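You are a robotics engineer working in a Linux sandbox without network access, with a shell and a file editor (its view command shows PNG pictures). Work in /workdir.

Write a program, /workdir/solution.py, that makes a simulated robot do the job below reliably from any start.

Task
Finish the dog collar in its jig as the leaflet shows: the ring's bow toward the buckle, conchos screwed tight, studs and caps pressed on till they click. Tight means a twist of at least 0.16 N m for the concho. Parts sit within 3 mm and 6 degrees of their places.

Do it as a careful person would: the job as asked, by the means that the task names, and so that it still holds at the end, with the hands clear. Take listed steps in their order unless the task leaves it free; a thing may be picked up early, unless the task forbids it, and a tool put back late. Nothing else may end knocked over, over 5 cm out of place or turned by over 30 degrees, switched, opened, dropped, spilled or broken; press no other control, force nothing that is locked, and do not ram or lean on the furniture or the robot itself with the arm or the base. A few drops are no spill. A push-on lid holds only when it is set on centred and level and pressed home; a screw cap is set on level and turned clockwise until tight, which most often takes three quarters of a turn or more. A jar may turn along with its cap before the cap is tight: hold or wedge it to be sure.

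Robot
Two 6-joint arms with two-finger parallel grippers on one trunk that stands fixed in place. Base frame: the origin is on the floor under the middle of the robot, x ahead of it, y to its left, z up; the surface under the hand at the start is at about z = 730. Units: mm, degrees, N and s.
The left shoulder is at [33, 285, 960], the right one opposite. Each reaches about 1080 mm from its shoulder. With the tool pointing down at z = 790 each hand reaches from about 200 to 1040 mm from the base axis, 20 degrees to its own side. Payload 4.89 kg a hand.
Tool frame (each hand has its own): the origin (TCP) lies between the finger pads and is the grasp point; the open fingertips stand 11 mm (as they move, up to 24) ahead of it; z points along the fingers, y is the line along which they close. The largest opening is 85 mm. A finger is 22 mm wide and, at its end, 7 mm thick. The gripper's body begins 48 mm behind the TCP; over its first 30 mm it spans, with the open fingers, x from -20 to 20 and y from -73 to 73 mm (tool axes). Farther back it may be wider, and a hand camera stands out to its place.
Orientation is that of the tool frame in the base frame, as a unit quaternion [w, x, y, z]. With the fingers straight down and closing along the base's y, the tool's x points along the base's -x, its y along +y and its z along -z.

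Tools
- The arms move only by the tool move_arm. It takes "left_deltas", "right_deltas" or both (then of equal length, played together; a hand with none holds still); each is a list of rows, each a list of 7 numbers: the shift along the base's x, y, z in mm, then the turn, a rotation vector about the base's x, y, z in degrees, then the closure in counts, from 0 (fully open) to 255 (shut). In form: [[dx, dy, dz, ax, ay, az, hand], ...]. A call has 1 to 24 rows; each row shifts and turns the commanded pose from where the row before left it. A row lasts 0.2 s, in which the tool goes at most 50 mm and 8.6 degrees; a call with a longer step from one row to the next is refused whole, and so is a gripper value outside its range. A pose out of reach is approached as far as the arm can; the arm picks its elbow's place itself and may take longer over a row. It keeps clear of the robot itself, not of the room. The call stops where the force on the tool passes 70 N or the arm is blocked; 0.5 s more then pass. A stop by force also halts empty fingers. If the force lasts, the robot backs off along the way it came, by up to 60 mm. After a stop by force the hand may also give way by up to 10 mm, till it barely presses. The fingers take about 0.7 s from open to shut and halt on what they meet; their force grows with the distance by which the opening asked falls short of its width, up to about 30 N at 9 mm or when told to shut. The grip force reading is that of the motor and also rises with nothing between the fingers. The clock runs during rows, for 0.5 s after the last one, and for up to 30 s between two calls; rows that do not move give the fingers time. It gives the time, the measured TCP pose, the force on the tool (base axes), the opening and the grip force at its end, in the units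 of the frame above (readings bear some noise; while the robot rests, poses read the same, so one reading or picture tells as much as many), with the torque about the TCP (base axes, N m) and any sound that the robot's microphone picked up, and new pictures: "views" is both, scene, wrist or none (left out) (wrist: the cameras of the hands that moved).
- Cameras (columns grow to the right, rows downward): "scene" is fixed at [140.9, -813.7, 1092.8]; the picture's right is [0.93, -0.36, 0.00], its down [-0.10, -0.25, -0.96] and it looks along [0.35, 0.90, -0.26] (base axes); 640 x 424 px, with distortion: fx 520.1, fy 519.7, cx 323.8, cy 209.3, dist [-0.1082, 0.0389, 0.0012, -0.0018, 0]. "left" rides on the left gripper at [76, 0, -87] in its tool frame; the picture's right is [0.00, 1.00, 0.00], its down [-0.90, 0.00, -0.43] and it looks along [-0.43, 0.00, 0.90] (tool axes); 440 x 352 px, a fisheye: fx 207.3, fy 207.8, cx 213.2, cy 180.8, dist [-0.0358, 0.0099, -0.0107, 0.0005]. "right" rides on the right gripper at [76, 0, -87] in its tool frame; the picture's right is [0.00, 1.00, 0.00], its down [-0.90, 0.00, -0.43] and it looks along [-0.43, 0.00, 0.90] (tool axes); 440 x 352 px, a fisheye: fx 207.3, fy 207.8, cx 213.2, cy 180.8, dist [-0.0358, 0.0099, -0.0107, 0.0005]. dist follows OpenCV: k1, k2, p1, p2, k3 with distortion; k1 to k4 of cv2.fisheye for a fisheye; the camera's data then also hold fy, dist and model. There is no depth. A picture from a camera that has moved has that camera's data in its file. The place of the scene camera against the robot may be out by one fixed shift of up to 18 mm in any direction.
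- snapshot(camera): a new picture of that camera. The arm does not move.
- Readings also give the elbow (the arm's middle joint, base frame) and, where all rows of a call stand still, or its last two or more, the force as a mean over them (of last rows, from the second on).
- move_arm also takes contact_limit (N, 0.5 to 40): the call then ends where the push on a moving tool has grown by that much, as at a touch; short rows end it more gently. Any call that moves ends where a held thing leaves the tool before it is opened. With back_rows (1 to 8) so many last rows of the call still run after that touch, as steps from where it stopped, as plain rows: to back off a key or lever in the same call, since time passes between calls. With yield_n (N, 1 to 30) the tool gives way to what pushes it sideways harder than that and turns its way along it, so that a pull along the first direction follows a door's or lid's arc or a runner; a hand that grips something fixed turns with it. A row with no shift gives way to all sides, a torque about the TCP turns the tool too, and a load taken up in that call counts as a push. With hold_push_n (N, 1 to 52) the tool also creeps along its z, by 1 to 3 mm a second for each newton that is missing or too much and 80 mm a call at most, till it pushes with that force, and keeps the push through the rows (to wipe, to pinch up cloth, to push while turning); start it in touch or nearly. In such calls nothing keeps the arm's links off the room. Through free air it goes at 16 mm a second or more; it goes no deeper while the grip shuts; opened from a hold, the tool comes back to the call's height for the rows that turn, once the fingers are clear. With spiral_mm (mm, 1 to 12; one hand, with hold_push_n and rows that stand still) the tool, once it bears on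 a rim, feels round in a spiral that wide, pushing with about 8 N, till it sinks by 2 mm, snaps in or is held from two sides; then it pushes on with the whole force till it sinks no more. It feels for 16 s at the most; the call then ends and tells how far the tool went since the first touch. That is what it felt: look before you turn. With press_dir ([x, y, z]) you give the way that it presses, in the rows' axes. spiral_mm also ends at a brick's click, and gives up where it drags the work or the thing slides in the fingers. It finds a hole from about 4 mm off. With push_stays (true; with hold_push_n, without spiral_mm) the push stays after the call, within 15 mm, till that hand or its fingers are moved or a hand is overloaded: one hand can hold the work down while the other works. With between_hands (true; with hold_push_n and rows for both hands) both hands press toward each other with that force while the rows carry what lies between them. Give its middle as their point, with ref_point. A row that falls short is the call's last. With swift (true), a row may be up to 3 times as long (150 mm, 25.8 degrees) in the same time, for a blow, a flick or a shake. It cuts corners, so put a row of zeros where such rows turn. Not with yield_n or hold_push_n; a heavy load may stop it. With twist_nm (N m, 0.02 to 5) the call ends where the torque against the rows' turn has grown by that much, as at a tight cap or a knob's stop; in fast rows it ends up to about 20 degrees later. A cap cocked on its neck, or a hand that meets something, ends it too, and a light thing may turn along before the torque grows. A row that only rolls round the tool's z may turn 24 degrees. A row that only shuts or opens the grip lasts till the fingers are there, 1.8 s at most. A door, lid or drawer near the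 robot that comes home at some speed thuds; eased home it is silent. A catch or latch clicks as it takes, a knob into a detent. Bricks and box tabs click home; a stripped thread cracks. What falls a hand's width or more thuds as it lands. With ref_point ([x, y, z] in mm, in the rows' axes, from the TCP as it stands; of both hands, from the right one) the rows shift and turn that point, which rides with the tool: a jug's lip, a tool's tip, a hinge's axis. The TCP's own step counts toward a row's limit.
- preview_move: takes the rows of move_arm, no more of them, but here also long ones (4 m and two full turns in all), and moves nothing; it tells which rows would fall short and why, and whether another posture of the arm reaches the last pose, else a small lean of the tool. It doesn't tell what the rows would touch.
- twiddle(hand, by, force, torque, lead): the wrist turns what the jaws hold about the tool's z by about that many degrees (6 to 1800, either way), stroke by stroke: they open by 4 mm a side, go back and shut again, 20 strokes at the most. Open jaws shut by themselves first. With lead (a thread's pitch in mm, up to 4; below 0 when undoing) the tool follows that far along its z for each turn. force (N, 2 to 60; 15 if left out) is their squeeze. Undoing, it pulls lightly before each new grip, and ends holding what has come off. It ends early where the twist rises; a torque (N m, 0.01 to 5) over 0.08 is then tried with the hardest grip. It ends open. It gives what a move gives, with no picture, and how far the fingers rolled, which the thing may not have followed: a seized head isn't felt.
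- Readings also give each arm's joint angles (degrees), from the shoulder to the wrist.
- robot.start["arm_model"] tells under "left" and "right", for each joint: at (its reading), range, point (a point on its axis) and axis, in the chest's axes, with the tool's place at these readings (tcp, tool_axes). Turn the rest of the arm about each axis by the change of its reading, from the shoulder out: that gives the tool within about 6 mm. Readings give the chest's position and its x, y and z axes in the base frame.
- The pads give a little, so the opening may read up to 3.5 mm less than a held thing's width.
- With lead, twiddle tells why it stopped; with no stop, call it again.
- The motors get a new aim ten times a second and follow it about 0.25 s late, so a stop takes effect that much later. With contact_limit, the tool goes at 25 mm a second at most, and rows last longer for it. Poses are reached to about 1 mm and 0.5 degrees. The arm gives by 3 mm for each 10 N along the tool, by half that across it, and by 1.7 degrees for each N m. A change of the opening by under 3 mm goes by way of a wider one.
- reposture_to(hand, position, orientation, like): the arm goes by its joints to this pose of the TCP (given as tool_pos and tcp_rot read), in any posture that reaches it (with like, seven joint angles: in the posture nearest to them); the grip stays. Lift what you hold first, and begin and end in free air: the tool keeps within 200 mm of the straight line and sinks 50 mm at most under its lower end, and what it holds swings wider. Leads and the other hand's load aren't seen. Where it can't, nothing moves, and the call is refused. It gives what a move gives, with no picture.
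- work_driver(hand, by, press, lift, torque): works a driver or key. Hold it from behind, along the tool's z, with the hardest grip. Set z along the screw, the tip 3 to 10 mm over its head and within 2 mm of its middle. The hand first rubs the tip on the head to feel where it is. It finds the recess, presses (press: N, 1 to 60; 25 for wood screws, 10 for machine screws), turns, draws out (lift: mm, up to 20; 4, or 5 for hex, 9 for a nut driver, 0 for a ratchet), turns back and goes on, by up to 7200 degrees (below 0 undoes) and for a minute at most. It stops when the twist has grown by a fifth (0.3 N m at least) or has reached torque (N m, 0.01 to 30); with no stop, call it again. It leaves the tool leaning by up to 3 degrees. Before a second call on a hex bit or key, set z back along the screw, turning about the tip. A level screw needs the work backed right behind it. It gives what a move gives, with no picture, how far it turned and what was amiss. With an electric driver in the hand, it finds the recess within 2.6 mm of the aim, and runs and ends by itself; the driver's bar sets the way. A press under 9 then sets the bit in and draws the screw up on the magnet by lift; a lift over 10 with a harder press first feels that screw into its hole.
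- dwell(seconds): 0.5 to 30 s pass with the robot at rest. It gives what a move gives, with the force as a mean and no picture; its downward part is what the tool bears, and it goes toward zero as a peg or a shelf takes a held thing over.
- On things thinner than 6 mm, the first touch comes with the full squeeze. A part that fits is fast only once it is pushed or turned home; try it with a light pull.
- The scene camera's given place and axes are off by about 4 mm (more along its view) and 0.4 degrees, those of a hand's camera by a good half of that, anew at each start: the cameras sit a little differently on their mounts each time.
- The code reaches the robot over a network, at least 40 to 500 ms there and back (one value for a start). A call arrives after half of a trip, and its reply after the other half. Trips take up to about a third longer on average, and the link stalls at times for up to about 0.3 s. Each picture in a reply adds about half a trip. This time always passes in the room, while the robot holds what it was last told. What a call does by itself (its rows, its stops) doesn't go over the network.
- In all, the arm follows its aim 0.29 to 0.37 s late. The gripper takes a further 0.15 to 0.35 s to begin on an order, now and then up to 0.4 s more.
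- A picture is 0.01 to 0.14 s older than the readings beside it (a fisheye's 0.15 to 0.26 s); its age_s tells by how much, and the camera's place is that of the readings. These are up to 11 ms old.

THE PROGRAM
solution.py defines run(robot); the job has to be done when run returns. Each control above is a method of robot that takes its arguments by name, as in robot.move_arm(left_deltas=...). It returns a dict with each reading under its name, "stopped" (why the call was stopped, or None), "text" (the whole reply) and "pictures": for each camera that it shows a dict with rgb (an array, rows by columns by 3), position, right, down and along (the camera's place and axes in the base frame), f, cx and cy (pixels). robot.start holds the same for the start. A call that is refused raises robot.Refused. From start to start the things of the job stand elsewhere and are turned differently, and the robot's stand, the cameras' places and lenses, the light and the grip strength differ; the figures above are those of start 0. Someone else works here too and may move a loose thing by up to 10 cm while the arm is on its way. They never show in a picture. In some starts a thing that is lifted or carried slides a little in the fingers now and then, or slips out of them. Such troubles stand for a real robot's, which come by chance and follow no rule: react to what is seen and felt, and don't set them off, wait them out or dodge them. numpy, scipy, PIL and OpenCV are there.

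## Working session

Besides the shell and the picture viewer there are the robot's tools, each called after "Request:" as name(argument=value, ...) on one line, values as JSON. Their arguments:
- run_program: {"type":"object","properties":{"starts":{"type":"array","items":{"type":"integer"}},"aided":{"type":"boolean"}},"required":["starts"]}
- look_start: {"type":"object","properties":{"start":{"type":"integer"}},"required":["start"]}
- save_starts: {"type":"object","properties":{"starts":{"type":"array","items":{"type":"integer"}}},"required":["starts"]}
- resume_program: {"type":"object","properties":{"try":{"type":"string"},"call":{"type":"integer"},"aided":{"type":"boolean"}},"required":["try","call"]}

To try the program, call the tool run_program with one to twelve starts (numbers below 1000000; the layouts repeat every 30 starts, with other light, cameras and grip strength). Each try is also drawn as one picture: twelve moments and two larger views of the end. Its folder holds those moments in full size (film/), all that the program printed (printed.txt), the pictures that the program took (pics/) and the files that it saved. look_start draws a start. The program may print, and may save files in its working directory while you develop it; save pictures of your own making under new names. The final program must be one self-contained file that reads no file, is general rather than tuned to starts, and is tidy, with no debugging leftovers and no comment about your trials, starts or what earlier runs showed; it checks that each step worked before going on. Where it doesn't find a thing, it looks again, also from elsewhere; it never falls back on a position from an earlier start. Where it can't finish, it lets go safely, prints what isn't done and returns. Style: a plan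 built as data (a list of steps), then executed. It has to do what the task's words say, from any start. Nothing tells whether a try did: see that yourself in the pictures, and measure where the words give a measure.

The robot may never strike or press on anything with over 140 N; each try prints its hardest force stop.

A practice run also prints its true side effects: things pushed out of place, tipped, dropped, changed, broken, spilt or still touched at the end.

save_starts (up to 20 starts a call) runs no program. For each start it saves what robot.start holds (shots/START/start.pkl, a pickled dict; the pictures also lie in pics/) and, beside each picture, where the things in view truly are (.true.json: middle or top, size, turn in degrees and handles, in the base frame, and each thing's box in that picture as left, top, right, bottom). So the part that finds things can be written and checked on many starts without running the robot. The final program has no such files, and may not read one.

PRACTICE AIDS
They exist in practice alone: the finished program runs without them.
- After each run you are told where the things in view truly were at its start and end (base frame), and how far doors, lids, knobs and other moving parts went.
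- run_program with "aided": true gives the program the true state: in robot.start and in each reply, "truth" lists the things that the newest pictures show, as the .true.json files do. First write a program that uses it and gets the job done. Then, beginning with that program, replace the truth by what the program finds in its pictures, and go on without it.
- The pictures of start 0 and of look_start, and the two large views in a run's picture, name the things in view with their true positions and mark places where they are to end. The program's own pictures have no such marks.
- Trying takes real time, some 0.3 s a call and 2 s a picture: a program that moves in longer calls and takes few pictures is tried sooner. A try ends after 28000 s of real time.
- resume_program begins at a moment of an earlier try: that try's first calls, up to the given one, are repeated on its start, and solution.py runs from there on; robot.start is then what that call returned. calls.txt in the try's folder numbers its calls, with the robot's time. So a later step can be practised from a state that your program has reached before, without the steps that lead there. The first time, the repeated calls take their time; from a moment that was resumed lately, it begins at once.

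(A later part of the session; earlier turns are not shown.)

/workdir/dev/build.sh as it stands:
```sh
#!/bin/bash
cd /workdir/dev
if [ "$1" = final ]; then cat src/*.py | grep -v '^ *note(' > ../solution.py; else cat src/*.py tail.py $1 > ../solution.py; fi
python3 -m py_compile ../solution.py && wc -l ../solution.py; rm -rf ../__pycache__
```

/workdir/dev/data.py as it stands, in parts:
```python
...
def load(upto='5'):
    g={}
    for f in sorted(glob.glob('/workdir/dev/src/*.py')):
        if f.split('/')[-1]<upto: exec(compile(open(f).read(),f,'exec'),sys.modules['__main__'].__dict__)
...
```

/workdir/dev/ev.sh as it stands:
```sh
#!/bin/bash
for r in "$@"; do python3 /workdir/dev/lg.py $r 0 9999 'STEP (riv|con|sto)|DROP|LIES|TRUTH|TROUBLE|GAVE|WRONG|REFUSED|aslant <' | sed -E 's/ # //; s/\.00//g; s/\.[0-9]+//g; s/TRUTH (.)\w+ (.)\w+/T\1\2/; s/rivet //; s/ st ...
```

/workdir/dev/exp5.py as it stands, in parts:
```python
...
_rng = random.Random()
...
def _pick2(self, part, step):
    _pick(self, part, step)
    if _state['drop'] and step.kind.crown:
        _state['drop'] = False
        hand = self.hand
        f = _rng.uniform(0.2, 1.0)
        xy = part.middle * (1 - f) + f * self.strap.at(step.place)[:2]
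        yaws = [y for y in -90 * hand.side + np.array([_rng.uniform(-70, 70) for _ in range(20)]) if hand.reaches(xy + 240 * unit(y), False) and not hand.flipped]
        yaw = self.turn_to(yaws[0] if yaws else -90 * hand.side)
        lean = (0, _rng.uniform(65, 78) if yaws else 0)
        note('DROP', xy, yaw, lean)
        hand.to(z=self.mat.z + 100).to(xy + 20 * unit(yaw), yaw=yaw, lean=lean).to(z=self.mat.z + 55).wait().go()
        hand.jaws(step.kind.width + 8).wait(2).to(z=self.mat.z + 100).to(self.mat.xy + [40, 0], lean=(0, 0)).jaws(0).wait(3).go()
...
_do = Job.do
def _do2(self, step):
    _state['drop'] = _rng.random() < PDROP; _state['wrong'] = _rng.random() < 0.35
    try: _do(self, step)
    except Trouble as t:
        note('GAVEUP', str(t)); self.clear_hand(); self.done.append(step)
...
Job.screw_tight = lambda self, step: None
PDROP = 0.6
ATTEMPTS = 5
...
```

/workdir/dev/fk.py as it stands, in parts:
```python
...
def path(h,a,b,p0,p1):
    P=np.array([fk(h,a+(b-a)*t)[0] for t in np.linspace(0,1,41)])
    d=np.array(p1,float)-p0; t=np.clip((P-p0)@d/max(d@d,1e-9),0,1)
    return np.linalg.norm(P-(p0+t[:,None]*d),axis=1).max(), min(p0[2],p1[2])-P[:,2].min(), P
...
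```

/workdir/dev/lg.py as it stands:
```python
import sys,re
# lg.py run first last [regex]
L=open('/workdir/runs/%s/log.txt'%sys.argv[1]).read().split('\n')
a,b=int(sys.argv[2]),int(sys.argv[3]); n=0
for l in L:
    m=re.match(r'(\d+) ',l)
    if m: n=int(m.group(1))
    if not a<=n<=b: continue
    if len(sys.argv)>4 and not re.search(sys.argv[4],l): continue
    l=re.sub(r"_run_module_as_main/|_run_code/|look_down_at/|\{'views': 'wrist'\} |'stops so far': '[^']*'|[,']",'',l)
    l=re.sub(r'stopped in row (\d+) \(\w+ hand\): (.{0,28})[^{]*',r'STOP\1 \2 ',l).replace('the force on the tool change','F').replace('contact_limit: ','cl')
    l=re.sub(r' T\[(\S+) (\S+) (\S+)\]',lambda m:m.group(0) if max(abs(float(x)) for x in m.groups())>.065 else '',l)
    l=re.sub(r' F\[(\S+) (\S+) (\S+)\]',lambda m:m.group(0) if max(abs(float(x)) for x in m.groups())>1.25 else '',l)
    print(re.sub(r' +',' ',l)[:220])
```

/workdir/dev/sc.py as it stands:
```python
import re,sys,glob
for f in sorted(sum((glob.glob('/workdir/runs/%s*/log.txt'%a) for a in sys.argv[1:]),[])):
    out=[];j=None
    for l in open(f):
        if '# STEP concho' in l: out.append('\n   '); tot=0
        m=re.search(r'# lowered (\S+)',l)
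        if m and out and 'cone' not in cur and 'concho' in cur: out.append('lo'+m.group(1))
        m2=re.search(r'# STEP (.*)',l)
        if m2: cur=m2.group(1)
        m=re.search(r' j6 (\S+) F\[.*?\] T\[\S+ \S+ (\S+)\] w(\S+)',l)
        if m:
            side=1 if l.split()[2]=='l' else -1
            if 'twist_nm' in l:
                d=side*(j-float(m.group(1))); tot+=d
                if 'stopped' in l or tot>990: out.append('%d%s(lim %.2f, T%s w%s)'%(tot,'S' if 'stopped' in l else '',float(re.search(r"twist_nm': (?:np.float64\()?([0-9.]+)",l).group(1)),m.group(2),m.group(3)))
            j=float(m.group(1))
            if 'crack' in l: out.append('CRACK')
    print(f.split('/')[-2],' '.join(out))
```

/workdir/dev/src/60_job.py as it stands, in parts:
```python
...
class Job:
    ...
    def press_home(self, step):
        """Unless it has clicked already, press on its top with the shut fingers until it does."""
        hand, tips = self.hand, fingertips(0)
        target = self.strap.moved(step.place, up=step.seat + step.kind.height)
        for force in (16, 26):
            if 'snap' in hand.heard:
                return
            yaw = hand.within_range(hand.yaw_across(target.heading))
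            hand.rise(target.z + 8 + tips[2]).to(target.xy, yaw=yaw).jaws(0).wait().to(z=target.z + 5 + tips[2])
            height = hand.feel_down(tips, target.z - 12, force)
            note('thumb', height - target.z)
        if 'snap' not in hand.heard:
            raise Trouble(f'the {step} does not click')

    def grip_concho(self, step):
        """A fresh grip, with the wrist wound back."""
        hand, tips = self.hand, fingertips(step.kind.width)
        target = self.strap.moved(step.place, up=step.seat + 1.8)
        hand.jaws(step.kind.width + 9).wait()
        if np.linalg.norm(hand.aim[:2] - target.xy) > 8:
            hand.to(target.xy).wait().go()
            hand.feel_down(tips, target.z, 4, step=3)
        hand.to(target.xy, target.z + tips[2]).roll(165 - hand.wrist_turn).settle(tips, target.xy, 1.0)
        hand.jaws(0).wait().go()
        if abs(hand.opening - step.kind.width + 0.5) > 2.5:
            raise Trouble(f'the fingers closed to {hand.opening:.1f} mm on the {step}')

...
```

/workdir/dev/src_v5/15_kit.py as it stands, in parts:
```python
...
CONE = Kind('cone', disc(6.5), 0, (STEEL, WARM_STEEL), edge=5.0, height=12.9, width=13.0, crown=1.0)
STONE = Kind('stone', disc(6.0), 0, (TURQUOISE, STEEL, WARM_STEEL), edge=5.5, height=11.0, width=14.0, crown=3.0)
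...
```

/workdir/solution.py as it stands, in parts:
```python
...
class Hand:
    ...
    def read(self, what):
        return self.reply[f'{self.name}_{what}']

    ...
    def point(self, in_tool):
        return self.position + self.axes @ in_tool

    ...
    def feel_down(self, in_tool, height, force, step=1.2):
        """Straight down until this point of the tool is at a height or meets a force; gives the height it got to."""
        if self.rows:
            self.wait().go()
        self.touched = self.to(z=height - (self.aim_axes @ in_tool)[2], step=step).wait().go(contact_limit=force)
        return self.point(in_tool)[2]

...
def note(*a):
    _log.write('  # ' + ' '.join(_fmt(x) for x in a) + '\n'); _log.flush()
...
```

Request:
run_program(starts=[428,201,512,527,533,549,560,571])

```text
start 428: the program ran to its end; ended at 789 s after 261 calls; force stops 0; side effects: none; picture: runs/033_start428/film.png
truly, at the start (base frame, mm): dee ring middle [340.0, 281.0, 755.0], turned -90.0 degrees; ring keeper middle [270.0, 276.0, 757.0], turned -90.0 degrees; leather rosette middle [340.0, -4.0, 754.0], turned -90.0 degrees; leather rosette middle [340.0, -74.0, 754.0], turned -90.0 degrees; leather rosette middle [340.0, -144.0, 754.0], turned -90.0 degrees; rivet cap middle [340.0, 206.0, 757.0], turned -90.0 degrees; rivet cap middle [270.0, 206.0, 757.0], turned -90.0 degrees; cone stud middle [340.0, 136.0, 759.0], turned -90.0 degrees; cone stud middle [270.0, 136.0, 759.0], turned -90.0 degrees; cone stud middle [340.0, 66.0, 759.0], turned -90.0 degrees; cone stud middle [270.0, 66.0, 759.0], turned -90.0 degrees; concho middle [270.0, -4.0, 758.0], turned -90.0 degrees; concho middle [270.0, -74.0, 758.0], turned -90.0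 degrees; concho middle [270.0, -144.0, 758.0], turned -90.0 degrees; turquoise stud middle [340.0, -214.0, 758.0], turned -90.0 degrees; turquoise stud middle [270.0, -214.0, 758.0], turned -90.0 degrees
truly, at the end (base frame, mm): dee ring middle [435.0, 219.0, 764.0], turned -92.0 degrees; ring keeper middle [435.0, 203.0, 765.0], turned -90.0 degrees; leather rosette middle [435.0, 93.0, 763.0], turned -91.0 degrees; leather rosette middle [435.0, -7.0, 763.0], turned -171.0 degrees; leather rosette middle [435.0, -106.0, 763.0], turned -91.0 degrees; rivet cap middle [435.0, 219.0, 769.0], turned -90.0 degrees; rivet cap middle [435.0, 188.0, 769.0], turned -90.0 degrees; cone stud middle [435.0, 30.0, 768.0], turned -90.0 degrees; cone stud middle [435.0, 158.0, 768.0], turned -90.0 degrees; cone stud middle [435.0, -170.0, 768.0], turned -90.0 degrees; cone stud middle [435.0, -42.0, 768.0], turned -90.0 degrees; concho middle [435.0, 94.0, 770.0], turned -107.0 degrees; concho middle [435.0, -6.0, 770.0], turned -101.0 degrees; concho middle [435.0, -106.0, 770.0], turned -108.0 degrees; turquoise stud middle [435.0, 130.0, 767.0], turned -90.0 degrees; turquoise stud middle [435.0, -70.0, 767.0], turned -90.0 degrees
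rosette at +0 mm: the rosette slipped out of the fingers
The collar is finished.

start 201: the program ran to its end; ended at 610 s after 229 calls; force stops 0; side effects: none; picture: runs/033_start201/film.png
truly, at the start (base frame, mm): dee ring middle [440.0, 381.0, 755.0], turned -90.0 degrees; ring keeper middle [370.0, 376.0, 757.0], turned -90.0 degrees; leather rosette middle [440.0, 96.0, 754.0], turned -90.0 degrees; leather rosette middle [440.0, 26.0, 754.0], turned -90.0 degrees; leather rosette middle [440.0, -44.0, 754.0], turned -90.0 degrees; rivet cap middle [440.0, 306.0, 757.0], turned -90.0 degrees; rivet cap middle [370.0, 306.0, 757.0], turned -90.0 degrees; cone stud middle [440.0, 236.0, 759.0], turned -90.0 degrees; cone stud middle [370.0, 236.0, 759.0], turned -90.0 degrees; cone stud middle [440.0, 166.0, 759.0], turned -90.0 degrees; cone stud middle [370.0, 166.0, 759.0], turned -90.0 degrees; concho middle [370.0, 96.0, 758.0], turned -90.0 degrees; concho middle [370.0, 26.0, 758.0], turned -90.0 degrees; concho middle [370.0, -44.0, 758.0], turned -90.0 degrees; turquoise stud middle [440.0, -114.0, 758.0], turned -90.0 degrees; turquoise stud middle [370.0, -114.0, 758.0], turned -90.0 degrees
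truly, at the end (base frame, mm): dee ring middle [537.0, 322.0, 764.0], turned -91.0 degrees; ring keeper middle [536.0, 307.0, 765.0], turned -90.0 degrees; leather rosette middle [536.0, 196.0, 763.0], turned -131.0 degrees; leather rosette middle [536.0, 97.0, 763.0], turned 124.0 degrees; leather rosette middle [536.0, -3.0, 763.0], turned -90.0 degrees; rivet cap middle [536.0, 322.0, 769.0], turned -90.0 degrees; rivet cap middle [536.0, 291.0, 769.0], turned -90.0 degrees; cone stud middle [536.0, 261.0, 768.0], turned -90.0 degrees; cone stud middle [536.0, 133.0, 768.0], turned -90.0 degrees; cone stud middle [536.0, 61.0, 768.0], turned -90.0 degrees; cone stud middle [536.0, -67.0, 768.0], turned -90.0 degrees; concho middle [536.0, 197.0, 770.0], turned -106.0 degrees; concho middle [536.0, 97.0, 770.0], turned -109.0 degrees; concho middle [536.0, -3.0, 770.0], turned -107.0 degrees; turquoise stud middle [536.0, 161.0, 767.0], turned -90.0 degrees; turquoise stud middle [536.0, 233.0, 767.0], turned -90.0 degrees
The collar is finished.

start 512: the program ran to its end; ended at 756 s after 220 calls; force stops 0; side effects: none; picture: runs/033_start512/film.png
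truly, at the start (base frame, mm): dee ring middle [340.0, 281.0, 755.0], turned -90.0 degrees; ring keeper middle [270.0, 276.0, 757.0], turned -90.0 degrees; leather rosette middle [340.0, -4.0, 754.0], turned -90.0 degrees; leather rosette middle [340.0, -74.0, 754.0], turned -90.0 degrees; leather rosette middle [340.0, -144.0, 754.0], turned -90.0 degrees; rivet cap middle [340.0, 206.0, 757.0], turned -90.0 degrees; rivet cap middle [270.0, 206.0, 757.0], turned -90.0 degrees; cone stud middle [340.0, 136.0, 759.0], turned -90.0 degrees; cone stud middle [270.0, 136.0, 759.0], turned -90.0 degrees; cone stud middle [340.0, 66.0, 759.0], turned -90.0 degrees; cone stud middle [270.0, 66.0, 759.0], turned -90.0 degrees; concho middle [270.0, -4.0, 758.0], turned -90.0 degrees; concho middle [270.0, -74.0, 758.0], turned -90.0 degrees; concho middle [270.0, -144.0, 758.0], turned -90.0 degrees; turquoise stud middle [340.0, -214.0, 758.0], turned -90.0 degrees; turquoise stud middle [270.0, -214.0, 758.0], turned -90.0 degrees
truly, at the end (base frame, mm): dee ring middle [436.0, 223.0, 764.0], turned -93.0 degrees; ring keeper middle [435.0, 207.0, 765.0], turned -90.0 degrees; leather rosette middle [435.0, 97.0, 763.0], turned -90.0 degrees; leather rosette middle [435.0, -3.0, 763.0], turned -91.0 degrees; leather rosette middle [435.0, -103.0, 763.0], turned -90.0 degrees; rivet cap middle [435.0, 222.0, 768.0], turned -90.0 degrees; rivet cap middle [435.0, 191.0, 769.0], turned -90.0 degrees; cone stud middle [435.0, 33.0, 768.0], turned -90.0 degrees; cone stud middle [435.0, 161.0, 768.0], turned -90.0 degrees; cone stud middle [435.0, -39.0, 768.0], turned -90.0 degrees; cone stud middle [435.0, -167.0, 768.0], turned -90.0 degrees; concho middle [435.0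, 97.0, 770.0], turned -103.0 degrees; concho middle [435.0, -3.0, 770.0], turned -106.0 degrees; concho middle [435.0, -103.0, 770.0], turned -109.0 degrees; turquoise stud middle [435.0, 133.0, 767.0], turned -90.0 degrees; turquoise stud middle [435.0, -67.0, 767.0], turned -90.0 degrees
The collar is finished.

start 527: the program ran to its end; ended at 775 s after 260 calls; force stops 0; side effects: none; picture: runs/033_start527/film.png
truly, at the start (base frame, mm): dee ring middle [340.0, 331.0, 755.0], turned -90.0 degrees; ring keeper middle [270.0, 326.0, 757.0], turned -90.0 degrees; leather rosette middle [340.0, 46.0, 754.0], turned -90.0 degrees; leather rosette middle [340.0, -24.0, 754.0], turned -90.0 degrees; leather rosette middle [340.0, -94.0, 754.0], turned -90.0 degrees; rivet cap middle [340.0, 256.0, 757.0], turned -90.0 degrees; rivet cap middle [270.0, 256.0, 757.0], turned -90.0 degrees; cone stud middle [340.0, 186.0, 759.0], turned -90.0 degrees; cone stud middle [270.0, 186.0, 759.0], turned -90.0 degrees; cone stud middle [340.0, 116.0, 759.0], turned -90.0 degrees; cone stud middle [270.0, 116.0, 759.0], turned -90.0 degrees; concho middle [270.0, 46.0, 758.0], turned -90.0 degrees; concho middle [270.0, -24.0, 758.0], turned -90.0 degrees; concho middle [270.0, -94.0, 758.0], turned -90.0 degrees; turquoise stud middle [340.0, -164.0, 758.0], turned -90.0 degrees; turquoise stud middle [270.0, -164.0, 758.0], turned -90.0 degrees
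truly, at the end (base frame, mm): dee ring middle [435.0, 272.0, 764.0], turned -91.0 degrees; ring keeper middle [435.0, 256.0, 765.0], turned -91.0 degrees; leather rosette middle [435.0, 147.0, 763.0], turned -90.0 degrees; leather rosette middle [436.0, 47.0, 763.0], turned -91.0 degrees; leather rosette middle [435.0, -53.0, 763.0], turned -87.0 degrees; rivet cap middle [436.0, 272.0, 768.0], turned -90.0 degrees; rivet cap middle [436.0, 241.0, 769.0], turned -90.0 degrees; cone stud middle [436.0, 211.0, 768.0], turned -91.0 degrees; cone stud middle [435.0, 83.0, 768.0], turned -90.0 degrees; cone stud middle [435.0, 11.0, 768.0], turned -90.0 degrees; cone stud middle [435.0, -117.0, 768.0], turned -91.0 degrees; concho middle [435.0, 147.0, 770.0], turned -102.0 degrees; concho middle [435.0, 47.0, 770.0], turned -102.0 degrees; concho middle [435.0, -53.0, 770.0], turned -102.0 degrees; turquoise stud middle [435.0, 183.0, 767.0], turned -91.0 degrees; turquoise stud middle [435.0, 111.0, 767.0], turned -90.0 degrees
The collar is finished.

start 533: the program ran to its end; ended at 678 s after 209 calls; force stops 0; side effects: none; picture: runs/033_start533/film.png
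truly, at the start (base frame, mm): dee ring middle [440.0, 281.0, 755.0], turned -90.0 degrees; ring keeper middle [370.0, 276.0, 757.0], turned -90.0 degrees; leather rosette middle [440.0, -4.0, 754.0], turned -90.0 degrees; leather rosette middle [440.0, -74.0, 754.0], turned -90.0 degrees; leather rosette middle [440.0, -144.0, 754.0], turned -90.0 degrees; rivet cap middle [440.0, 206.0, 757.0], turned -90.0 degrees; rivet cap middle [370.0, 206.0, 757.0], turned -90.0 degrees; cone stud middle [440.0, 136.0, 759.0], turned -90.0 degrees; cone stud middle [370.0, 136.0, 759.0], turned -90.0 degrees; cone stud middle [440.0, 66.0, 759.0], turned -90.0 degrees; cone stud middle [370.0, 66.0, 759.0], turned -90.0 degrees; concho middle [370.0, -4.0, 758.0], turned -90.0 degrees; concho middle [370.0, -74.0, 758.0], turned -90.0 degrees; concho middle [370.0, -144.0, 758.0], turned -90.0 degrees; turquoise stud middle [440.0, -214.0, 758.0], turned -90.0 degrees; turquoise stud middle [370.0, -214.0, 758.0], turned -90.0 degrees
truly, at the end (base frame, mm): dee ring middle [536.0, 223.0, 764.0], turned -91.0 degrees; ring keeper middle [536.0, 207.0, 765.0], turned -90.0 degrees; leather rosette middle [535.0, 97.0, 763.0], turned -91.0 degrees; leather rosette middle [536.0, -3.0, 763.0], turned -90.0 degrees; leather rosette middle [536.0, -103.0, 763.0], turned -90.0 degrees; rivet cap middle [536.0, 223.0, 769.0], turned -90.0 degrees; rivet cap middle [536.0, 192.0, 769.0], turned -90.0 degrees; cone stud middle [536.0, 33.0, 768.0], turned -90.0 degrees; cone stud middle [536.0, 161.0, 768.0], turned -90.0 degrees; cone stud middle [536.0, -39.0, 768.0], turned -90.0 degrees; cone stud middle [536.0, -167.0, 768.0], turned -90.0 degrees; concho middle [536.0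, 97.0, 770.0], turned -110.0 degrees; concho middle [536.0, -3.0, 770.0], turned -102.0 degrees; concho middle [536.0, -103.0, 770.0], turned -104.0 degrees; turquoise stud middle [536.0, 61.0, 767.0], turned -90.0 degrees; turquoise stud middle [536.0, 133.0, 767.0], turned -90.0 degrees
The collar is finished.

start 549: the program ran to its end; ended at 656 s after 244 calls; force stops 0; side effects: none; picture: runs/033_start549/film.png
truly, at the start (base frame, mm): dee ring middle [390.0, 181.0, 755.0], turned -90.0 degrees; ring keeper middle [320.0, 176.0, 757.0], turned -90.0 degrees; leather rosette middle [390.0, -104.0, 754.0], turned -90.0 degrees; leather rosette middle [390.0, -174.0, 754.0], turned -90.0 degrees; leather rosette middle [390.0, -244.0, 754.0], turned -90.0 degrees; rivet cap middle [390.0, 106.0, 757.0], turned -90.0 degrees; rivet cap middle [320.0, 106.0, 757.0], turned -90.0 degrees; cone stud middle [390.0, 36.0, 759.0], turned -90.0 degrees; cone stud middle [320.0, 36.0, 759.0], turned -90.0 degrees; cone stud middle [390.0, -34.0, 759.0], turned -90.0 degrees; cone stud middle [320.0, -34.0, 759.0], turned -90.0 degrees; concho middle [320.0, -104.0, 758.0], turned -90.0 degrees; concho middle [320.0, -174.0, 758.0], turned -90.0 degrees; concho middle [320.0, -244.0, 758.0], turned -90.0 degrees; turquoise stud middle [390.0, -314.0, 758.0], turned -90.0 degrees; turquoise stud middle [320.0, -314.0, 758.0], turned -90.0 degrees
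truly, at the end (base frame, mm): dee ring middle [486.0, 121.0, 764.0], turned -90.0 degrees; ring keeper middle [486.0, 105.0, 765.0], turned -90.0 degrees; leather rosette middle [486.0, -5.0, 763.0], turned -90.0 degrees; leather rosette middle [485.0, -105.0, 763.0], turned -91.0 degrees; leather rosette middle [485.0, -205.0, 763.0], turned -89.0 degrees; rivet cap middle [485.0, 121.0, 769.0], turned -88.0 degrees; rivet cap middle [485.0, 90.0, 769.0], turned -90.0 degrees; cone stud middle [485.0, 59.0, 768.0], turned -89.0 degrees; cone stud middle [485.0, -69.0, 768.0], turned -90.0 degrees; cone stud middle [485.0, -141.0, 768.0], turned -90.0 degrees; cone stud middle [485.0, -269.0, 768.0], turned -90.0 degrees; concho middle [485.0, -5.0, 770.0], turned -109.0 degrees; concho middle [485.0, -105.0, 770.0], turned -108.0 degrees; concho middle [485.0, -205.0, 770.0], turned -109.0 degrees; turquoise stud middle [485.0, 31.0, 767.0], turned -90.0 degrees; turquoise stud middle [485.0, -41.0, 767.0], turned -90.0 degrees
The collar is finished.

start 560: the program ran to its end; ended at 681 s after 240 calls; force stops 0; side effects: none; picture: runs/033_start560/film.png
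truly, at the start (base frame, mm): dee ring middle [340.0, 231.0, 755.0], turned -90.0 degrees; ring keeper middle [270.0, 226.0, 757.0], turned -90.0 degrees; leather rosette middle [340.0, -54.0, 754.0], turned -90.0 degrees; leather rosette middle [340.0, -124.0, 754.0], turned -90.0 degrees; leather rosette middle [340.0, -194.0, 754.0], turned -90.0 degrees; rivet cap middle [340.0, 156.0, 757.0], turned -90.0 degrees; rivet cap middle [270.0, 156.0, 757.0], turned -90.0 degrees; cone stud middle [340.0, 86.0, 759.0], turned -90.0 degrees; cone stud middle [270.0, 86.0, 759.0], turned -90.0 degrees; cone stud middle [340.0, 16.0, 759.0], turned -90.0 degrees; cone stud middle [270.0, 16.0, 759.0], turned -90.0 degrees; concho middle [270.0, -54.0, 758.0], turned -90.0 degrees; concho middle [270.0, -124.0, 758.0], turned -90.0 degrees; concho middle [270.0, -194.0, 758.0], turned -90.0 degrees; turquoise stud middle [340.0, -264.0, 758.0], turned -90.0 degrees; turquoise stud middle [270.0, -264.0, 758.0], turned -90.0 degrees
truly, at the end (base frame, mm): dee ring middle [435.0, 173.0, 764.0], turned -92.0 degrees; ring keeper middle [435.0, 157.0, 765.0], turned -90.0 degrees; leather rosette middle [435.0, 47.0, 763.0], turned -89.0 degrees; leather rosette middle [434.0, -53.0, 763.0], turned -90.0 degrees; leather rosette middle [435.0, -154.0, 763.0], turned -90.0 degrees; rivet cap middle [435.0, 172.0, 769.0], turned -90.0 degrees; rivet cap middle [435.0, 141.0, 769.0], turned -89.0 degrees; cone stud middle [435.0, -17.0, 768.0], turned -90.0 degrees; cone stud middle [435.0, 111.0, 768.0], turned -90.0 degrees; cone stud middle [435.0, -89.0, 768.0], turned -87.0 degrees; cone stud middle [435.0, -217.0, 768.0], turned -90.0 degrees; concho middle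 [435.0, 47.0, 770.0], turned -107.0 degrees; concho middle [435.0, -53.0, 770.0], turned -106.0 degrees; concho middle [435.0, -153.0, 770.0], turned -106.0 degrees; turquoise stud middle [435.0, 83.0, 767.0], turned -90.0 degrees; turquoise stud middle [435.0, 11.0, 767.0], turned -90.0 degrees
The collar is finished.

start 571: the program ran to its end; ended at 706 s after 236 calls; force stops 0; side effects: none; picture: runs/033_start571/film.png
truly, at the start (base frame, mm): dee ring middle [340.0, 281.0, 755.0], turned -90.0 degrees; ring keeper middle [270.0, 276.0, 757.0], turned -90.0 degrees; leather rosette middle [340.0, -4.0, 754.0], turned -90.0 degrees; leather rosette middle [340.0, -74.0, 754.0], turned -90.0 degrees; leather rosette middle [340.0, -144.0, 754.0], turned -90.0 degrees; rivet cap middle [340.0, 206.0, 757.0], turned -90.0 degrees; rivet cap middle [270.0, 206.0, 757.0], turned -90.0 degrees; cone stud middle [340.0, 136.0, 759.0], turned -90.0 degrees; cone stud middle [270.0, 136.0, 759.0], turned -90.0 degrees; cone stud middle [340.0, 66.0, 759.0], turned -90.0 degrees; cone stud middle [270.0, 66.0, 759.0], turned -90.0 degrees; concho middle [270.0, -4.0, 758.0], turned -90.0 degrees; concho middle [270.0, -74.0, 758.0], turned -90.0 degrees; concho middle [270.0, -144.0, 758.0], turned -90.0 degrees; turquoise stud middle [340.0, -214.0, 758.0], turned -90.0 degrees; turquoise stud middle [270.0, -214.0, 758.0], turned -90.0 degrees
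truly, at the end (base frame, mm): dee ring middle [436.0, 223.0, 764.0], turned -92.0 degrees; ring keeper middle [435.0, 206.0, 765.0], turned -90.0 degrees; leather rosette middle [436.0, 96.0, 763.0], turned -90.0 degrees; leather rosette middle [436.0, -5.0, 763.0], turned -90.0 degrees; leather rosette middle [435.0, -104.0, 763.0], turned -90.0 degrees; rivet cap middle [436.0, 221.0, 769.0], turned -91.0 degrees; rivet cap middle [436.0, 190.0, 769.0], turned -90.0 degrees; cone stud middle [435.0, 160.0, 768.0], turned -90.0 degrees; cone stud middle [435.0, 32.0, 768.0], turned -90.0 degrees; cone stud middle [435.0, -40.0, 768.0], turned -90.0 degrees; cone stud middle [435.0, -168.0, 768.0], turned -90.0 degrees; concho middle [435.0, 96.0, 770.0], turned -108.0 degrees; concho middle [435.0, -4.0, 770.0], turned -107.0 degrees; concho middle [435.0, -104.0, 770.0], turned -108.0 degrees; turquoise stud middle [435.0, 132.0, 767.0], turned -90.0 degrees; turquoise stud middle [435.0, -68.0, 767.0], turned -90.0 degrees
The collar is finished.
```

```bash
cd /workdir; ls runs/033_start201/film | head -20; python3 dev/sc.py 033_start201; grep "# twists\|# check" runs/033_start201/log.txt | cut -c1-120; python3 - <<'E'
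import json,glob
t=json.load(open(glob.glob('/workdir/shots/0/pics/*scene*.true.json')[0]))
t=t if isinstance(t,list) else t.get('things',t)
for x in t:
    if 'rosette' in str(x) or 'keeper' in str(x): print(x)
E
cat > /tmp/q.py <<'E'
import sys; sys.path.insert(0,'/workdir/dev')
from c7 import *
S=pickle.load(open('/workdir/runs/033_start201/shots.pkl','rb'))
T=[]
for who,c,p in S:
    if who.startswith('locate_place'):
        T.append(cv2.resize(np.asarray(p['rgb'])[45:135,168:258],None,fx=2.4,fy=2.4,interpolation=cv2.INTER_CUBIC))
cv2.imwrite('/tmp/o.png',np.clip(np.hstack(T[7:14])*1.3,0,255).astype(np.uint8)[...,::-1])
E
python3 /tmp/q.py
```

```text
00_0s.png
01_28s.png
02_59s.png
03_89s.png
04_113s.png
05_147s.png
06_187s.png
07_241s.png
08_307s.png
09_406s.png
10_504s.png
11_610s.png
033_start201 
    lo5.00 1074S(lim 0.15, T-0.18 w24.7) 
    lo7.00 1074S(lim 0.15, T-0.07 w25.9) 
    lo4.40 1091S(lim 0.15, T-0.17 w24.9)
  # check 0.82 [0.45 0.36] -0.10
  # check 0.95 [0.03 0.12] 0.00
  # check 0.96 [-0.56 0.51] 0.00
  # check 0.97 [-0.18 0.25] 0.00
  # twists [0.00 0.18 0.26 0.30]
  # twists [0.00 0.16 0.13 0.14 0.09 0.24 0.13 0.41]
  # twists [0.00 0.25 0.26 0.37]
{'name': 'ring keeper', 'centre': [270.0, 276.0, 757.0], 'size': [50.0, 20.0, 8.0], 'yaw': -90.0, 'tilt': 0, 'foot_top_z': [753.0, 761.0], 'box': [188, 230, 200, 238]}
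{'name': 'leather rosette', 'centre': [340.0, -4.0, 754.0], 'size': [35.0, 33.0, 3.0], 'yaw': -90.0, 'tilt': 0, 'foot_top_z': [753.0, 756.0], 'box': [249, 272, 268, 280]}
{'name': 'leather rosette', 'centre': [340.0, -74.0, 754.0], 'size': [35.0, 33.0, 3.0], 'yaw': -90.0, 'tilt': 0, 'foot_top_z': [753.0, 756.0], 'box': [258, 286, 280, 297]}
{'name': 'leather rosette', 'centre': [340.0, -144.0, 754.0], 'size': [35.0, 33.0, 3.0], 'yaw': -90.0, 'tilt': 0, 'foot_top_z': [753.0, 756.0], 'box': [270, 303, 294, 316]}
```

View /tmp/o.png

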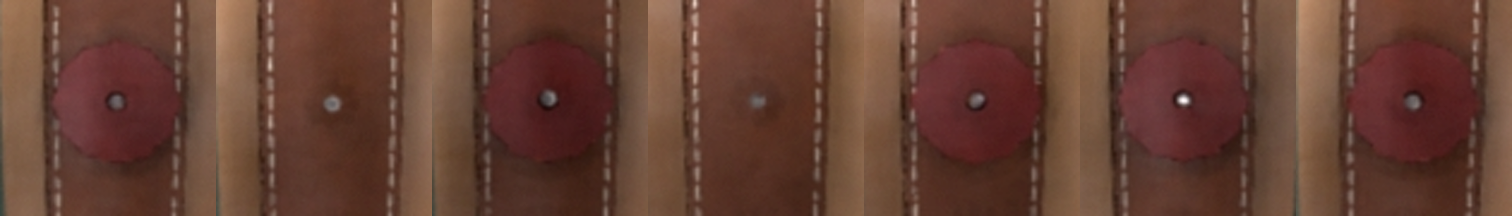

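```bash
cd /workdir; python3 dev/lg.py 033_start201 0 999 'screw|grip_concho|STEP concho|lowered|calibrate \[' | awk '/STEP concho at .0 /{on=1} /STEP concho at -/{on=0} on||/calibrate \[/' | sed -E 's/ e\[[^]]*\]//; s/(do|_run)\///; s/\{.*\} p/p/' | cut -c1-140 | head -24; for r in runs/033*; do echo $r $(grep "twist_nm" $r/log.txt | sed -E 's/.* F\[\S+ \S+ (\S+)\].*/\1/' | tr '\n' ' '); done
```

```text
 # calibrate [[1.82 -2.53 2.48 -0.25 -0.02 -0.09] 744.31 0.12]
 # STEP concho at +0 mm
 # lowered 7.00 [-0.09 -0.33]
108 288.3 l screw_tight/grip_concho/settle n14 p[535.1 97.3 788.9] j6 165 w35.2 
109 289.6 l screw_tight/grip_concho n1 p[534.8 97.2 788.8] j6 165 w26.1 
110 293.1 l screw_tight n14 p[534.8 97.0 789.0] j6 -160 F[-1.0 -3.1 -0.6] w26.1 
111 297.7 l screw_tight/grip_concho/settle n17 p[536.2 97.1 788.4] j6 166 w34.9 
112 299.0 l screw_tight/grip_concho n1 p[536.0 96.9 788.5] j6 166 w26.1 
113 302.4 l screw_tight n14 p[535.8 97.2 789.8] j6 -159 T[-0.1 0.0 0.04] w26.1 
114 306.9 l screw_tight/grip_concho/settle n17 p[535.5 97.1 789.7] j6 165 w35.0 
115 308.1 l screw_tight/grip_concho n1 p[535.3 96.9 789.8] j6 165 w25.9 
116 311.6 l screw_tight n14 p[535.4 96.7 789.6] j6 -160 w25.9 
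117 316.1 l screw_tight/grip_concho/settle n17 p[535.6 97.5 788.4] j6 165 w34.8 
118 317.5 l screw_tight/grip_concho n1 p[535.2 97.2 788.4] j6 165 w25.9 
119 319.3 l screw_tight n14 p[535.4 97.3 788.8] j6 66 T[0.01 -0.01 -0.07] w25.9 STOP6 the torque grew by the amoun {STOP6 the torque grew by
120 320.3 l screw_tight n2 p[535.5 97.2 788.6] j6 59 T[0.02 0.0 0.16] w25.9 
121 321.4 l screw_tight n2 p[535.2 97.3 788.5] j6 52 T[0.03 0.02 0.13] w25.9 
122 322.4 l screw_tight n2 p[535.3 97.2 788.4] j6 45 T[0.01 -0.05 0.14] w25.4 
123 323.5 l screw_tight n2 p[535.3 97.1 788.8] j6 38 T[-0.02 0.01 0.09] w25.1 
124 324.6 l screw_tight n2 p[535.5 97.1 788.9] j6 31 T[-0.01 -0.04 0.24] w24.9 
125 326.5 l screw_tight n2 p[535.6 97.3 789.4] j6 24 F[-0.2 -0.2 1.5] T[-0.09 0.0 0.13] w24.9 
126 327.5 l screw_tight n2 p[535.7 97.3 789.5] j6 17 T[-0.11 0.02 0.41] w24.9 
runs/033_start201 -0.4 1.3 -0.3 1.2 -0.6 -0.9 0.1 -0.3 -0.9 -0.6 -0.3 -0.6
runs/033_start428 0.9 0.3 -0.6 -0.3 -0.6 -1.2 -0.6 0.2 0.9 -0.3 0.4 0.7
runs/033_start512 3.8 0.3 -0.2 1.5 -0.3 -0.7 0.1 0.8 -0.2 0.6 0.6 0.2
runs/033_start527 0.3 -0.1 0.8 -0.6 -0.8 -0.1 1.0 0.1 0.0 0.3 0.3 0.5
runs/033_start533 -0.9 0.0 -0.4 0.6 -0.3 0.5 -0.5 0.4 -0.9 1.0 -0.3 0.8
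runs/033_start549 0.3 -0.5 0.7 -0.1 0.3 1.1 -0.2 0.1 0.5 -0.3 0.6 -0.6
runs/033_start560 0.6 0.2 0.5 0.1 0.0 -0.4 -1.4 0.1 -0.6 0.2 0.8 0.9
runs/033_start571 0.8 0.8 -0.9 0.7 0.0 0.5 -0.2 -0.4 0.6 0.3 0.0 -0.2
```

```bash
cd /workdir/dev; python3 - <<'E'
def sub(f,a,b):
    s=open(f).read(); assert s.count(a)==1,(f,a,s.count(a)); open(f,'w').write(s.replace(a,b))
j='src/60_job.py'
sub(j,"up=step.seat + 1.8)","up=step.seat + 2.2)")
sub(j,"""            height = hand.feel_down(tips, target.z - 12, force)
            note('thumb', height - target.z)
""","""            hand.feel_down(tips, target.z - 12, force)
            note('thumb', hand.point(tips)[2] - target.z)
""")
E
./build.sh final; cd ..; python3 - <<'E'
import ast,re
src=open('solution.py').read(); t=ast.parse(src)
for f in ast.walk(t):
    if isinstance(f,ast.FunctionDef):
        st={n.id for n in ast.walk(f) if isinstance(n,ast.Name) and isinstance(n.ctx,ast.Store)}|{a.arg for a in f.args.args}
        ld={n.id for n in ast.walk(f) if isinstance(n,ast.Name) and isinstance(n.ctx,ast.Load)}
        if st-ld-{'_','self'}: print('unused',f.name,st-ld-{'_','self'})
        if len(re.findall(r'\b%s\b'%f.name,src))<2 and f.name not in('run','__init__','__str__'): print('uncalled',f.name)
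for n in t.body:
    if isinstance(n,ast.Assign):
        for x in ast.walk(n.targets[0]):
            if isinstance(x,ast.Name) and len(re.findall(r'\b%s\b'%x.id,src))<2: print('const',x.id)
    if isinstance(n,(ast.Import,ast.ImportFrom)):
        for a in n.names:
            if len(re.findall(r'\b%s\b'%(a.asname or a.name),src))<2: print('import',a.name)
print('long',[(i+1,len(l)) for i,l in enumerate(src.split('\n')) if len(l)>135])
print([l for l in src.split('\n') if re.search(r'note|open\(|pickle|truth|trial|debug|start \d',l)])
E
grep -n "#" solution.py | grep -v -- "-----" | cut -c1-150
```

```text
1296 ../solution.py
long [(669, 139), (866, 138)]
[]
129:# Shapes are distances from a part's edge (below 0 inside), with the first axis toward the buckle.
160:    period: int        # the least turn that leaves it looking the same; 0 for a round one
161:    colours: tuple     # that of its top comes first
162:    edge: float        # its visible edge over its underside
164:    width: float       # between the fingers
165:    middle: float = 0  # along it, from its origin
166:    crown: float = 0   # the radius of its top, for those that may fall over
169:# Red, blue, and how far from each a thing of that colour may look.
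172:WARM_STEEL = (0.42, -0.06, 0.16, 0.14)  # where it mirrors the jig
182:PEDESTAL = 8.0         # over the mat
183:STRAP_TOP = 16.8       # over the mat
184:SEAM = 16.5            # from the strap's centre line
185:POSTS = {225.5: 7.5, 194.5: 7.5, 100: 8.5, 0: 8.5, -100: 8.5,  # place along the strap: height over it
277:    pose: Pose         # of its underside
388:    hole_reach, hole_depth = (4.6, 0.27) if kind in (CONE, STONE) else (1.7, 0.45)  # studs also rest aslant
439:TRAVEL = 70.0          # the TCP over the mat, between places and for close looks
441:# The wrist has two postures: the plain one reaches far, the flipped one reaches close to the arm's base.
442:# Each of these is for the left arm, by posture: plain, then flipped.
480:    # readings
522:    # queueing
584:    # acting
641:    # postures
688:    place: float       # along the strap, from its middle post toward the buckle
689:    posts: tuple       # the posts that show the place
690:    seat: float        # the part's underside over the strap, when it is home
691:    finish: str        # the method of Job that completes the step and checks it
692:    tips: float        # the fingertips over the part's underside
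693:    shift: float = 0   # the fingers' middle from the part's origin, toward the buckle
720:CARRY = 35.0                    # a carried part's underside over the mat
721:SEATED, TIGHT, FIRM = 0.15, 0.19, 0.30   # N m; the task asks for 0.16
729:    origin: np.ndarray  # its origin in the tool's frame
730:    turn: float = 0     # its heading less the hand's yaw
753:    # getting to know the bench
868:    # who does what
929:    # picking
1020:    # standing up what has fallen over
1094:    # placing
1155:    # finishing
1247:    # carrying out the plan
```

```bash
cd /workdir/dev; python3 - <<'E'
s=open('exp5.py').read()
s=s.replace("        yaws = [y","        xy = np.array([_rng.uniform(295, 315), hand.side * _rng.uniform(262, 285)]) if hand.side > 0 else np.array([_rng.uniform(295, 315), -_rng.uniform(262, 285)])\n        yaws = [y")
s=s.replace("_rng.uniform(-70, 70)","_rng.uniform(-30, 30)").replace(" and not hand.flipped]","]")
s=s.replace("def _do2(self, step):\n","def _do2(self, step):\n    if step.kind not in (CONE, STONE): return\n").replace("PDROP = 0.6","PDROP = 0.9\nJob.true_ring = lambda self, step: None")
s=s.replace("_rng.random() < 0.35","_rng.random() < 0.2")
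open('exp7.py','w').write(s)
E
./build.sh exp7.py
```

```text
1413 ../solution.py
```

Request:
run_program(starts=[1,14], aided=true)

```text
start 1: the program ran to its end; ended at 1178 s after 331 calls; force stops 0; side effects: none; picture: runs/034_start1/film.png
truly, at the start (base frame, mm): dee ring middle [340.0, 281.0, 755.0], turned -90.0 degrees; ring keeper middle [270.0, 276.0, 757.0], turned -90.0 degrees; leather rosette middle [340.0, -4.0, 754.0], turned -90.0 degrees; leather rosette middle [340.0, -74.0, 754.0], turned -90.0 degrees; leather rosette middle [340.0, -144.0, 754.0], turned -90.0 degrees; rivet cap middle [340.0, 206.0, 757.0], turned -90.0 degrees; cone stud middle [340.0, 136.0, 759.0], turned -90.0 degrees; cone stud middle [270.0, 136.0, 759.0], turned -90.0 degrees; cone stud middle [340.0, 66.0, 759.0], turned -90.0 degrees; cone stud middle [270.0, 66.0, 759.0], turned -90.0 degrees; concho middle [270.0, -4.0, 758.0], turned -90.0 degrees; concho middle [270.0, -74.0, 758.0], turned -90.0 degrees; concho middle [270.0, -144.0, 758.0], turned -90.0 degrees; turquoise stud middle [340.0, -214.0, 758.0], turned -90.0 degrees; turquoise stud middle [270.0, -214.0, 758.0], turned -90.0 degrees; turquoise stud middle [340.0, -284.0, 758.0], turned -90.0 degrees
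truly, at the end (base frame, mm): dee ring middle [340.0, 281.0, 755.0], turned -90.0 degrees; ring keeper middle [270.0, 276.0, 757.0], turned -90.0 degrees; leather rosette middle [340.0, -4.0, 754.0], turned -90.0 degrees; leather rosette middle [340.0, -74.0, 754.0], turned -90.0 degrees; leather rosette middle [340.0, -144.0, 754.0], turned -90.0 degrees; rivet cap middle [340.0, 206.0, 757.0], turned -90.0 degrees; rivet cap middle [270.0, 206.0, 757.0], turned -90.0 degrees; cone stud middle [435.0, 32.0, 768.0], turned -97.0 degrees; cone stud middle [435.0, 160.0, 768.0], turned -89.0 degrees; cone stud middle [435.0, -40.0, 768.0], turned 113.0 degrees; cone stud middle [435.0, -168.0, 768.0], turned 108.0 degrees; concho middle [270.0, -4.0, 758.0], turned -90.0 degrees; concho middle [270.0, -74.0, 758.0], turned -90.0 degrees; concho middle [270.0, -144.0, 758.0], turned -90.0 degrees; turquoise stud middle [435.0, 132.0, 767.0], turned 45.0 degrees; turquoise stud middle [435.0, -68.0, 767.0], turned -90.0 degrees
cone at +164 mm: the cone slipped out of the fingers
cone at +36 mm: the cone slipped out of the fingers
cone at -36 mm: the cone slipped out of the fingers
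cone at -164 mm: the cone slipped out of the fingers
stone at +136 mm: the stone slipped out of the fingers
stone at +64 mm: the stone slipped out of the fingers
stone at -64 mm: the right arm did not get there: out of reach
stone at -136 mm: the right arm did not get there: out of reach
The collar is finished.

start 14: the program ran to its end; ended at 1152 s after 338 calls; force stops 0; side effects: none; picture: runs/034_start14/film.png
truly, at the start (base frame, mm): dee ring middle [340.0, 231.0, 755.0], turned -90.0 degrees; ring keeper middle [270.0, 226.0, 757.0], turned -90.0 degrees; leather rosette middle [340.0, -54.0, 754.0], turned -90.0 degrees; leather rosette middle [340.0, -124.0, 754.0], turned -90.0 degrees; leather rosette middle [340.0, -194.0, 754.0], turned -90.0 degrees; rivet cap middle [340.0, 156.0, 757.0], turned -90.0 degrees; rivet cap middle [270.0, 156.0, 757.0], turned -90.0 degrees; cone stud middle [340.0, 86.0, 759.0], turned -90.0 degrees; cone stud middle [270.0, 86.0, 759.0], turned -90.0 degrees; cone stud middle [340.0, 16.0, 759.0], turned -90.0 degrees; cone stud middle [270.0, 16.0, 759.0], turned -90.0 degrees; concho middle [270.0, -54.0, 758.0], turned -90.0 degrees; concho middle [270.0, -124.0, 758.0], turned -90.0 degrees; concho middle [270.0, -194.0, 758.0], turned -90.0 degrees; turquoise stud middle [340.0, -264.0, 758.0], turned -90.0 degrees; turquoise stud middle [270.0, -264.0, 758.0], turned -90.0 degrees
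truly, at the end (base frame, mm): dee ring middle [340.0, 231.0, 755.0], turned -90.0 degrees; ring keeper middle [270.0, 226.0, 757.0], turned -90.0 degrees; leather rosette middle [340.0, -54.0, 754.0], turned -90.0 degrees; leather rosette middle [340.0, -124.0, 754.0], turned -90.0 degrees; leather rosette middle [340.0, -194.0, 754.0], turned -90.0 degrees; rivet cap middle [340.0, 156.0, 757.0], turned -90.0 degrees; rivet cap middle [270.0, 156.0, 757.0], turned -90.0 degrees; cone stud middle [435.0, 111.0, 768.0], turned -90.0 degrees; cone stud middle [435.0, -17.0, 768.0], turned -126.0 degrees; cone stud middle [435.0, -217.0, 768.0], turned -124.0 degrees; cone stud middle [435.0, -89.0, 768.0], turned -158.0 degrees; concho middle [270.0, -54.0, 758.0], turned -90.0 degrees; concho middle [270.0, -124.0, 758.0], turned -90.0 degrees; concho middle [270.0, -194.0, 758.0], turned -90.0 degrees; turquoise stud middle [435.0, 83.0, 767.0], turned 19.0 degrees; turquoise stud middle [435.0, 11.0, 767.0], turned -90.0 degrees
cone at +164 mm: the cone slipped out of the fingers
cone at +36 mm: the cone slipped out of the fingers
cone at -36 mm: the cone slipped out of the fingers
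cone at -36 mm: the cone at -36 mm does not go over its post
cone at -164 mm: the cone slipped out of the fingers
stone at +136 mm: the stone slipped out of the fingers
stone at -64 mm: the right arm did not get there: out of reach
stone at -136 mm: the right arm did not get there: out of reach
The collar is finished.
```

```bash
cd /workdir; dev/ev.sh 034_start1 034_start14 | sed -E 's/T[lr]F [a-z ]+ -?[0-9]+ -?[0-9]+ [0-9]+ ([0-9]+)/P\1/g; s/T[lr]T [a-z ]+ -?[0-9]+ -?[0-9]+ [0-9]+ ([0-9]+)/F\1/g; s/aslant <[^>]*>/as/g; s/LIES/L/g'; grep -c put_down runs/034*/log.txt; grep -h "on the way\|out of reach" runs/034*/log.txt | head -3; grep -B2 "out of reach" runs/034_start1/log.txt | head -3 | cut -c1-200
```

```text
 cone at +164 mm|DROP 312 274 -64 0 72| cone slipped |P124|L 135 <314 265 h-59>|as 0 -1|
 cone at +36 mm|P90|L 90 <307 111 h50>|as -30 4|P0|L 0 <304 112 h-90>|DROP 313 279 -119 0 76| cone slipped |F124|L 180 <295 263 h26>|as 0 2|F124|L 135 <307 102 h-45>|as -30 4|P0|L 0 <304 105 h-90>|
 cone at -36 mm|DROP 310 275 -79 0 67| cone slipped |F124|L 135 <311 265 h-59>|as 0 -0|P124|L 135 <304 102 h15>|as -30 4|P0|L 0 <303 109 h90>|
 cone at -164 mm|DROP 304 262 -77 0 66| cone slipped |F124|L 135 <303 250 h-53>|as 0 2|P124|L 135 <305 176 h70>|as -30 4|P0|L 0 <303 109 h-90>|
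 stone at +136 mm|DROP 297 268 -92 0 68| stone slipped |F180|L 180 <300 254 h0>|as 0 3|F180|L 180 <303 177 h0>|as -30 4|P90|L 90 <302 113 h90>|as -30 4|P0|L 0 <305 111 h230>|
 stone at +64 mm|DROP 312 -267 94 0 65| stone slipped |WRONG|P0|L 90 <311 -242 h800>|as -30 4|P0|L 180 <300 -48 h90>|as -30 4|P0|L 90 <294 -51 h270>|as 0 3|P0|L 0 <301 -44 h430>|
 stone at -64 mm|DROP 313 -279 87 0 66| right arm did not get there: out of reach|P0|L 0 <304 -243 h270>|
 stone at -136 mm|DROP 307 -266 75 0 69| right arm did not get there: out of reach|P0|L 0 <375 -204 h150>|


 cone at +164 mm|DROP 309 278 -89 0 70| cone slipped |F124|L 135 <309 269 h-71>|as 0 3|F124|L 135 <305 122 h63>|as -30 4|
 cone at +36 mm|P0|L 0 <305 55 h-90>|DROP 313 279 -102 0 77| cone slipped |F124|L 135 <312 277 h-94>|as 0 3|F124|L 135 <304 52 h68>|as -30 4|P0|L 0 <306 58 h-90>|
 cone at -36 mm|DROP 308 284 -73 0 74| cone slipped |F90|L 90 <299 267 h220>|as 0 3|P90|L 90 <305 123 h90>|as -30 3|P124|L None <305 61 h-90>| cone at -36 mm does not go over its post|P124|L 135 <306 122 h149>|as 0 3|P124|L 135 <320 70 h121>|as -30 0|P0|L 0 <312 55 h-90>|
 cone at -164 mm|DROP 308 267 -77 0 65| cone slipped |F124|L 135 <300 251 h-18>|as 0 2|P124|L 135 <306 121 h80>|as -30 4|P0|L 0 <305 57 h-90>|
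 stone at +136 mm|DROP 304 263 -60 0 73| stone slipped |P90|L 90 <294 240 h350>|as -30 0|P0|L 0 <305 62 h10>|
 stone at -64 mm|DROP 295 -268 111 0 69| right arm did not get there: out of reach|P0|L 0 <304 -248 h310>|
 stone at -136 mm|DROP 310 -279 89 0 76| right arm did not get there: out of reach|P0|L 0 <305 53 h310>|

runs/034_start1/log.txt:12
runs/034_start14/log.txt:17
282 1008.7 r _do2/bring/_pick2 n24  p[308.3, -253.9, 843.4] e[88.6, 1.8, -47.8] j6 139 F[-0.9, -0.1, 0.3] T[0.0, 0.0, 0.0] w13.2  {'right hand out of reach, approached as far as the arm can': 'row 16 (row 16: joint 4 at its end (1 is at the shoulder); short by 4.0 mm and 4.0 degrees)'} 
  # TROUBLE the right arm did not get there: out of reach
310 1106.9 r _do2/bring/_pick2 n24  p[299.9, -257.0, 844.1] e[83.6, 6.2, -43.9] j6 141 F[0.1, 0.1, -0.3] T[0.01, 0.01, -0.04] w12.9  {'right hand out of reach, approached as far as the arm can': 'row 15 (row 15: joint 4 at its end (1 is at the shoulder); short by 6.0 mm and 5.0 degrees)'} 
  # DROP [313.95 -279.01] 87.01 [0 66.32]
281 1004.4 r _do2/bring/_pick2 n1  p[270.8, -215.4, 782.6] e[90.0, 0.2, -0.2] j6 107 F[0.2, 0.4, 0.1] T[0.0, 0.01, 0.03] w13.2   
282 1008.7 r _do2/bring/_pick2 n24  p[308.3, -253.9, 843.4] e[88.6, 1.8, -47.8] j6 139 F[-0.9, -0.1, 0.3] T[0.0, 0.0, 0.0] w13.2  {'right hand out of reach, approached as far as the arm can': 'row 16 
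```

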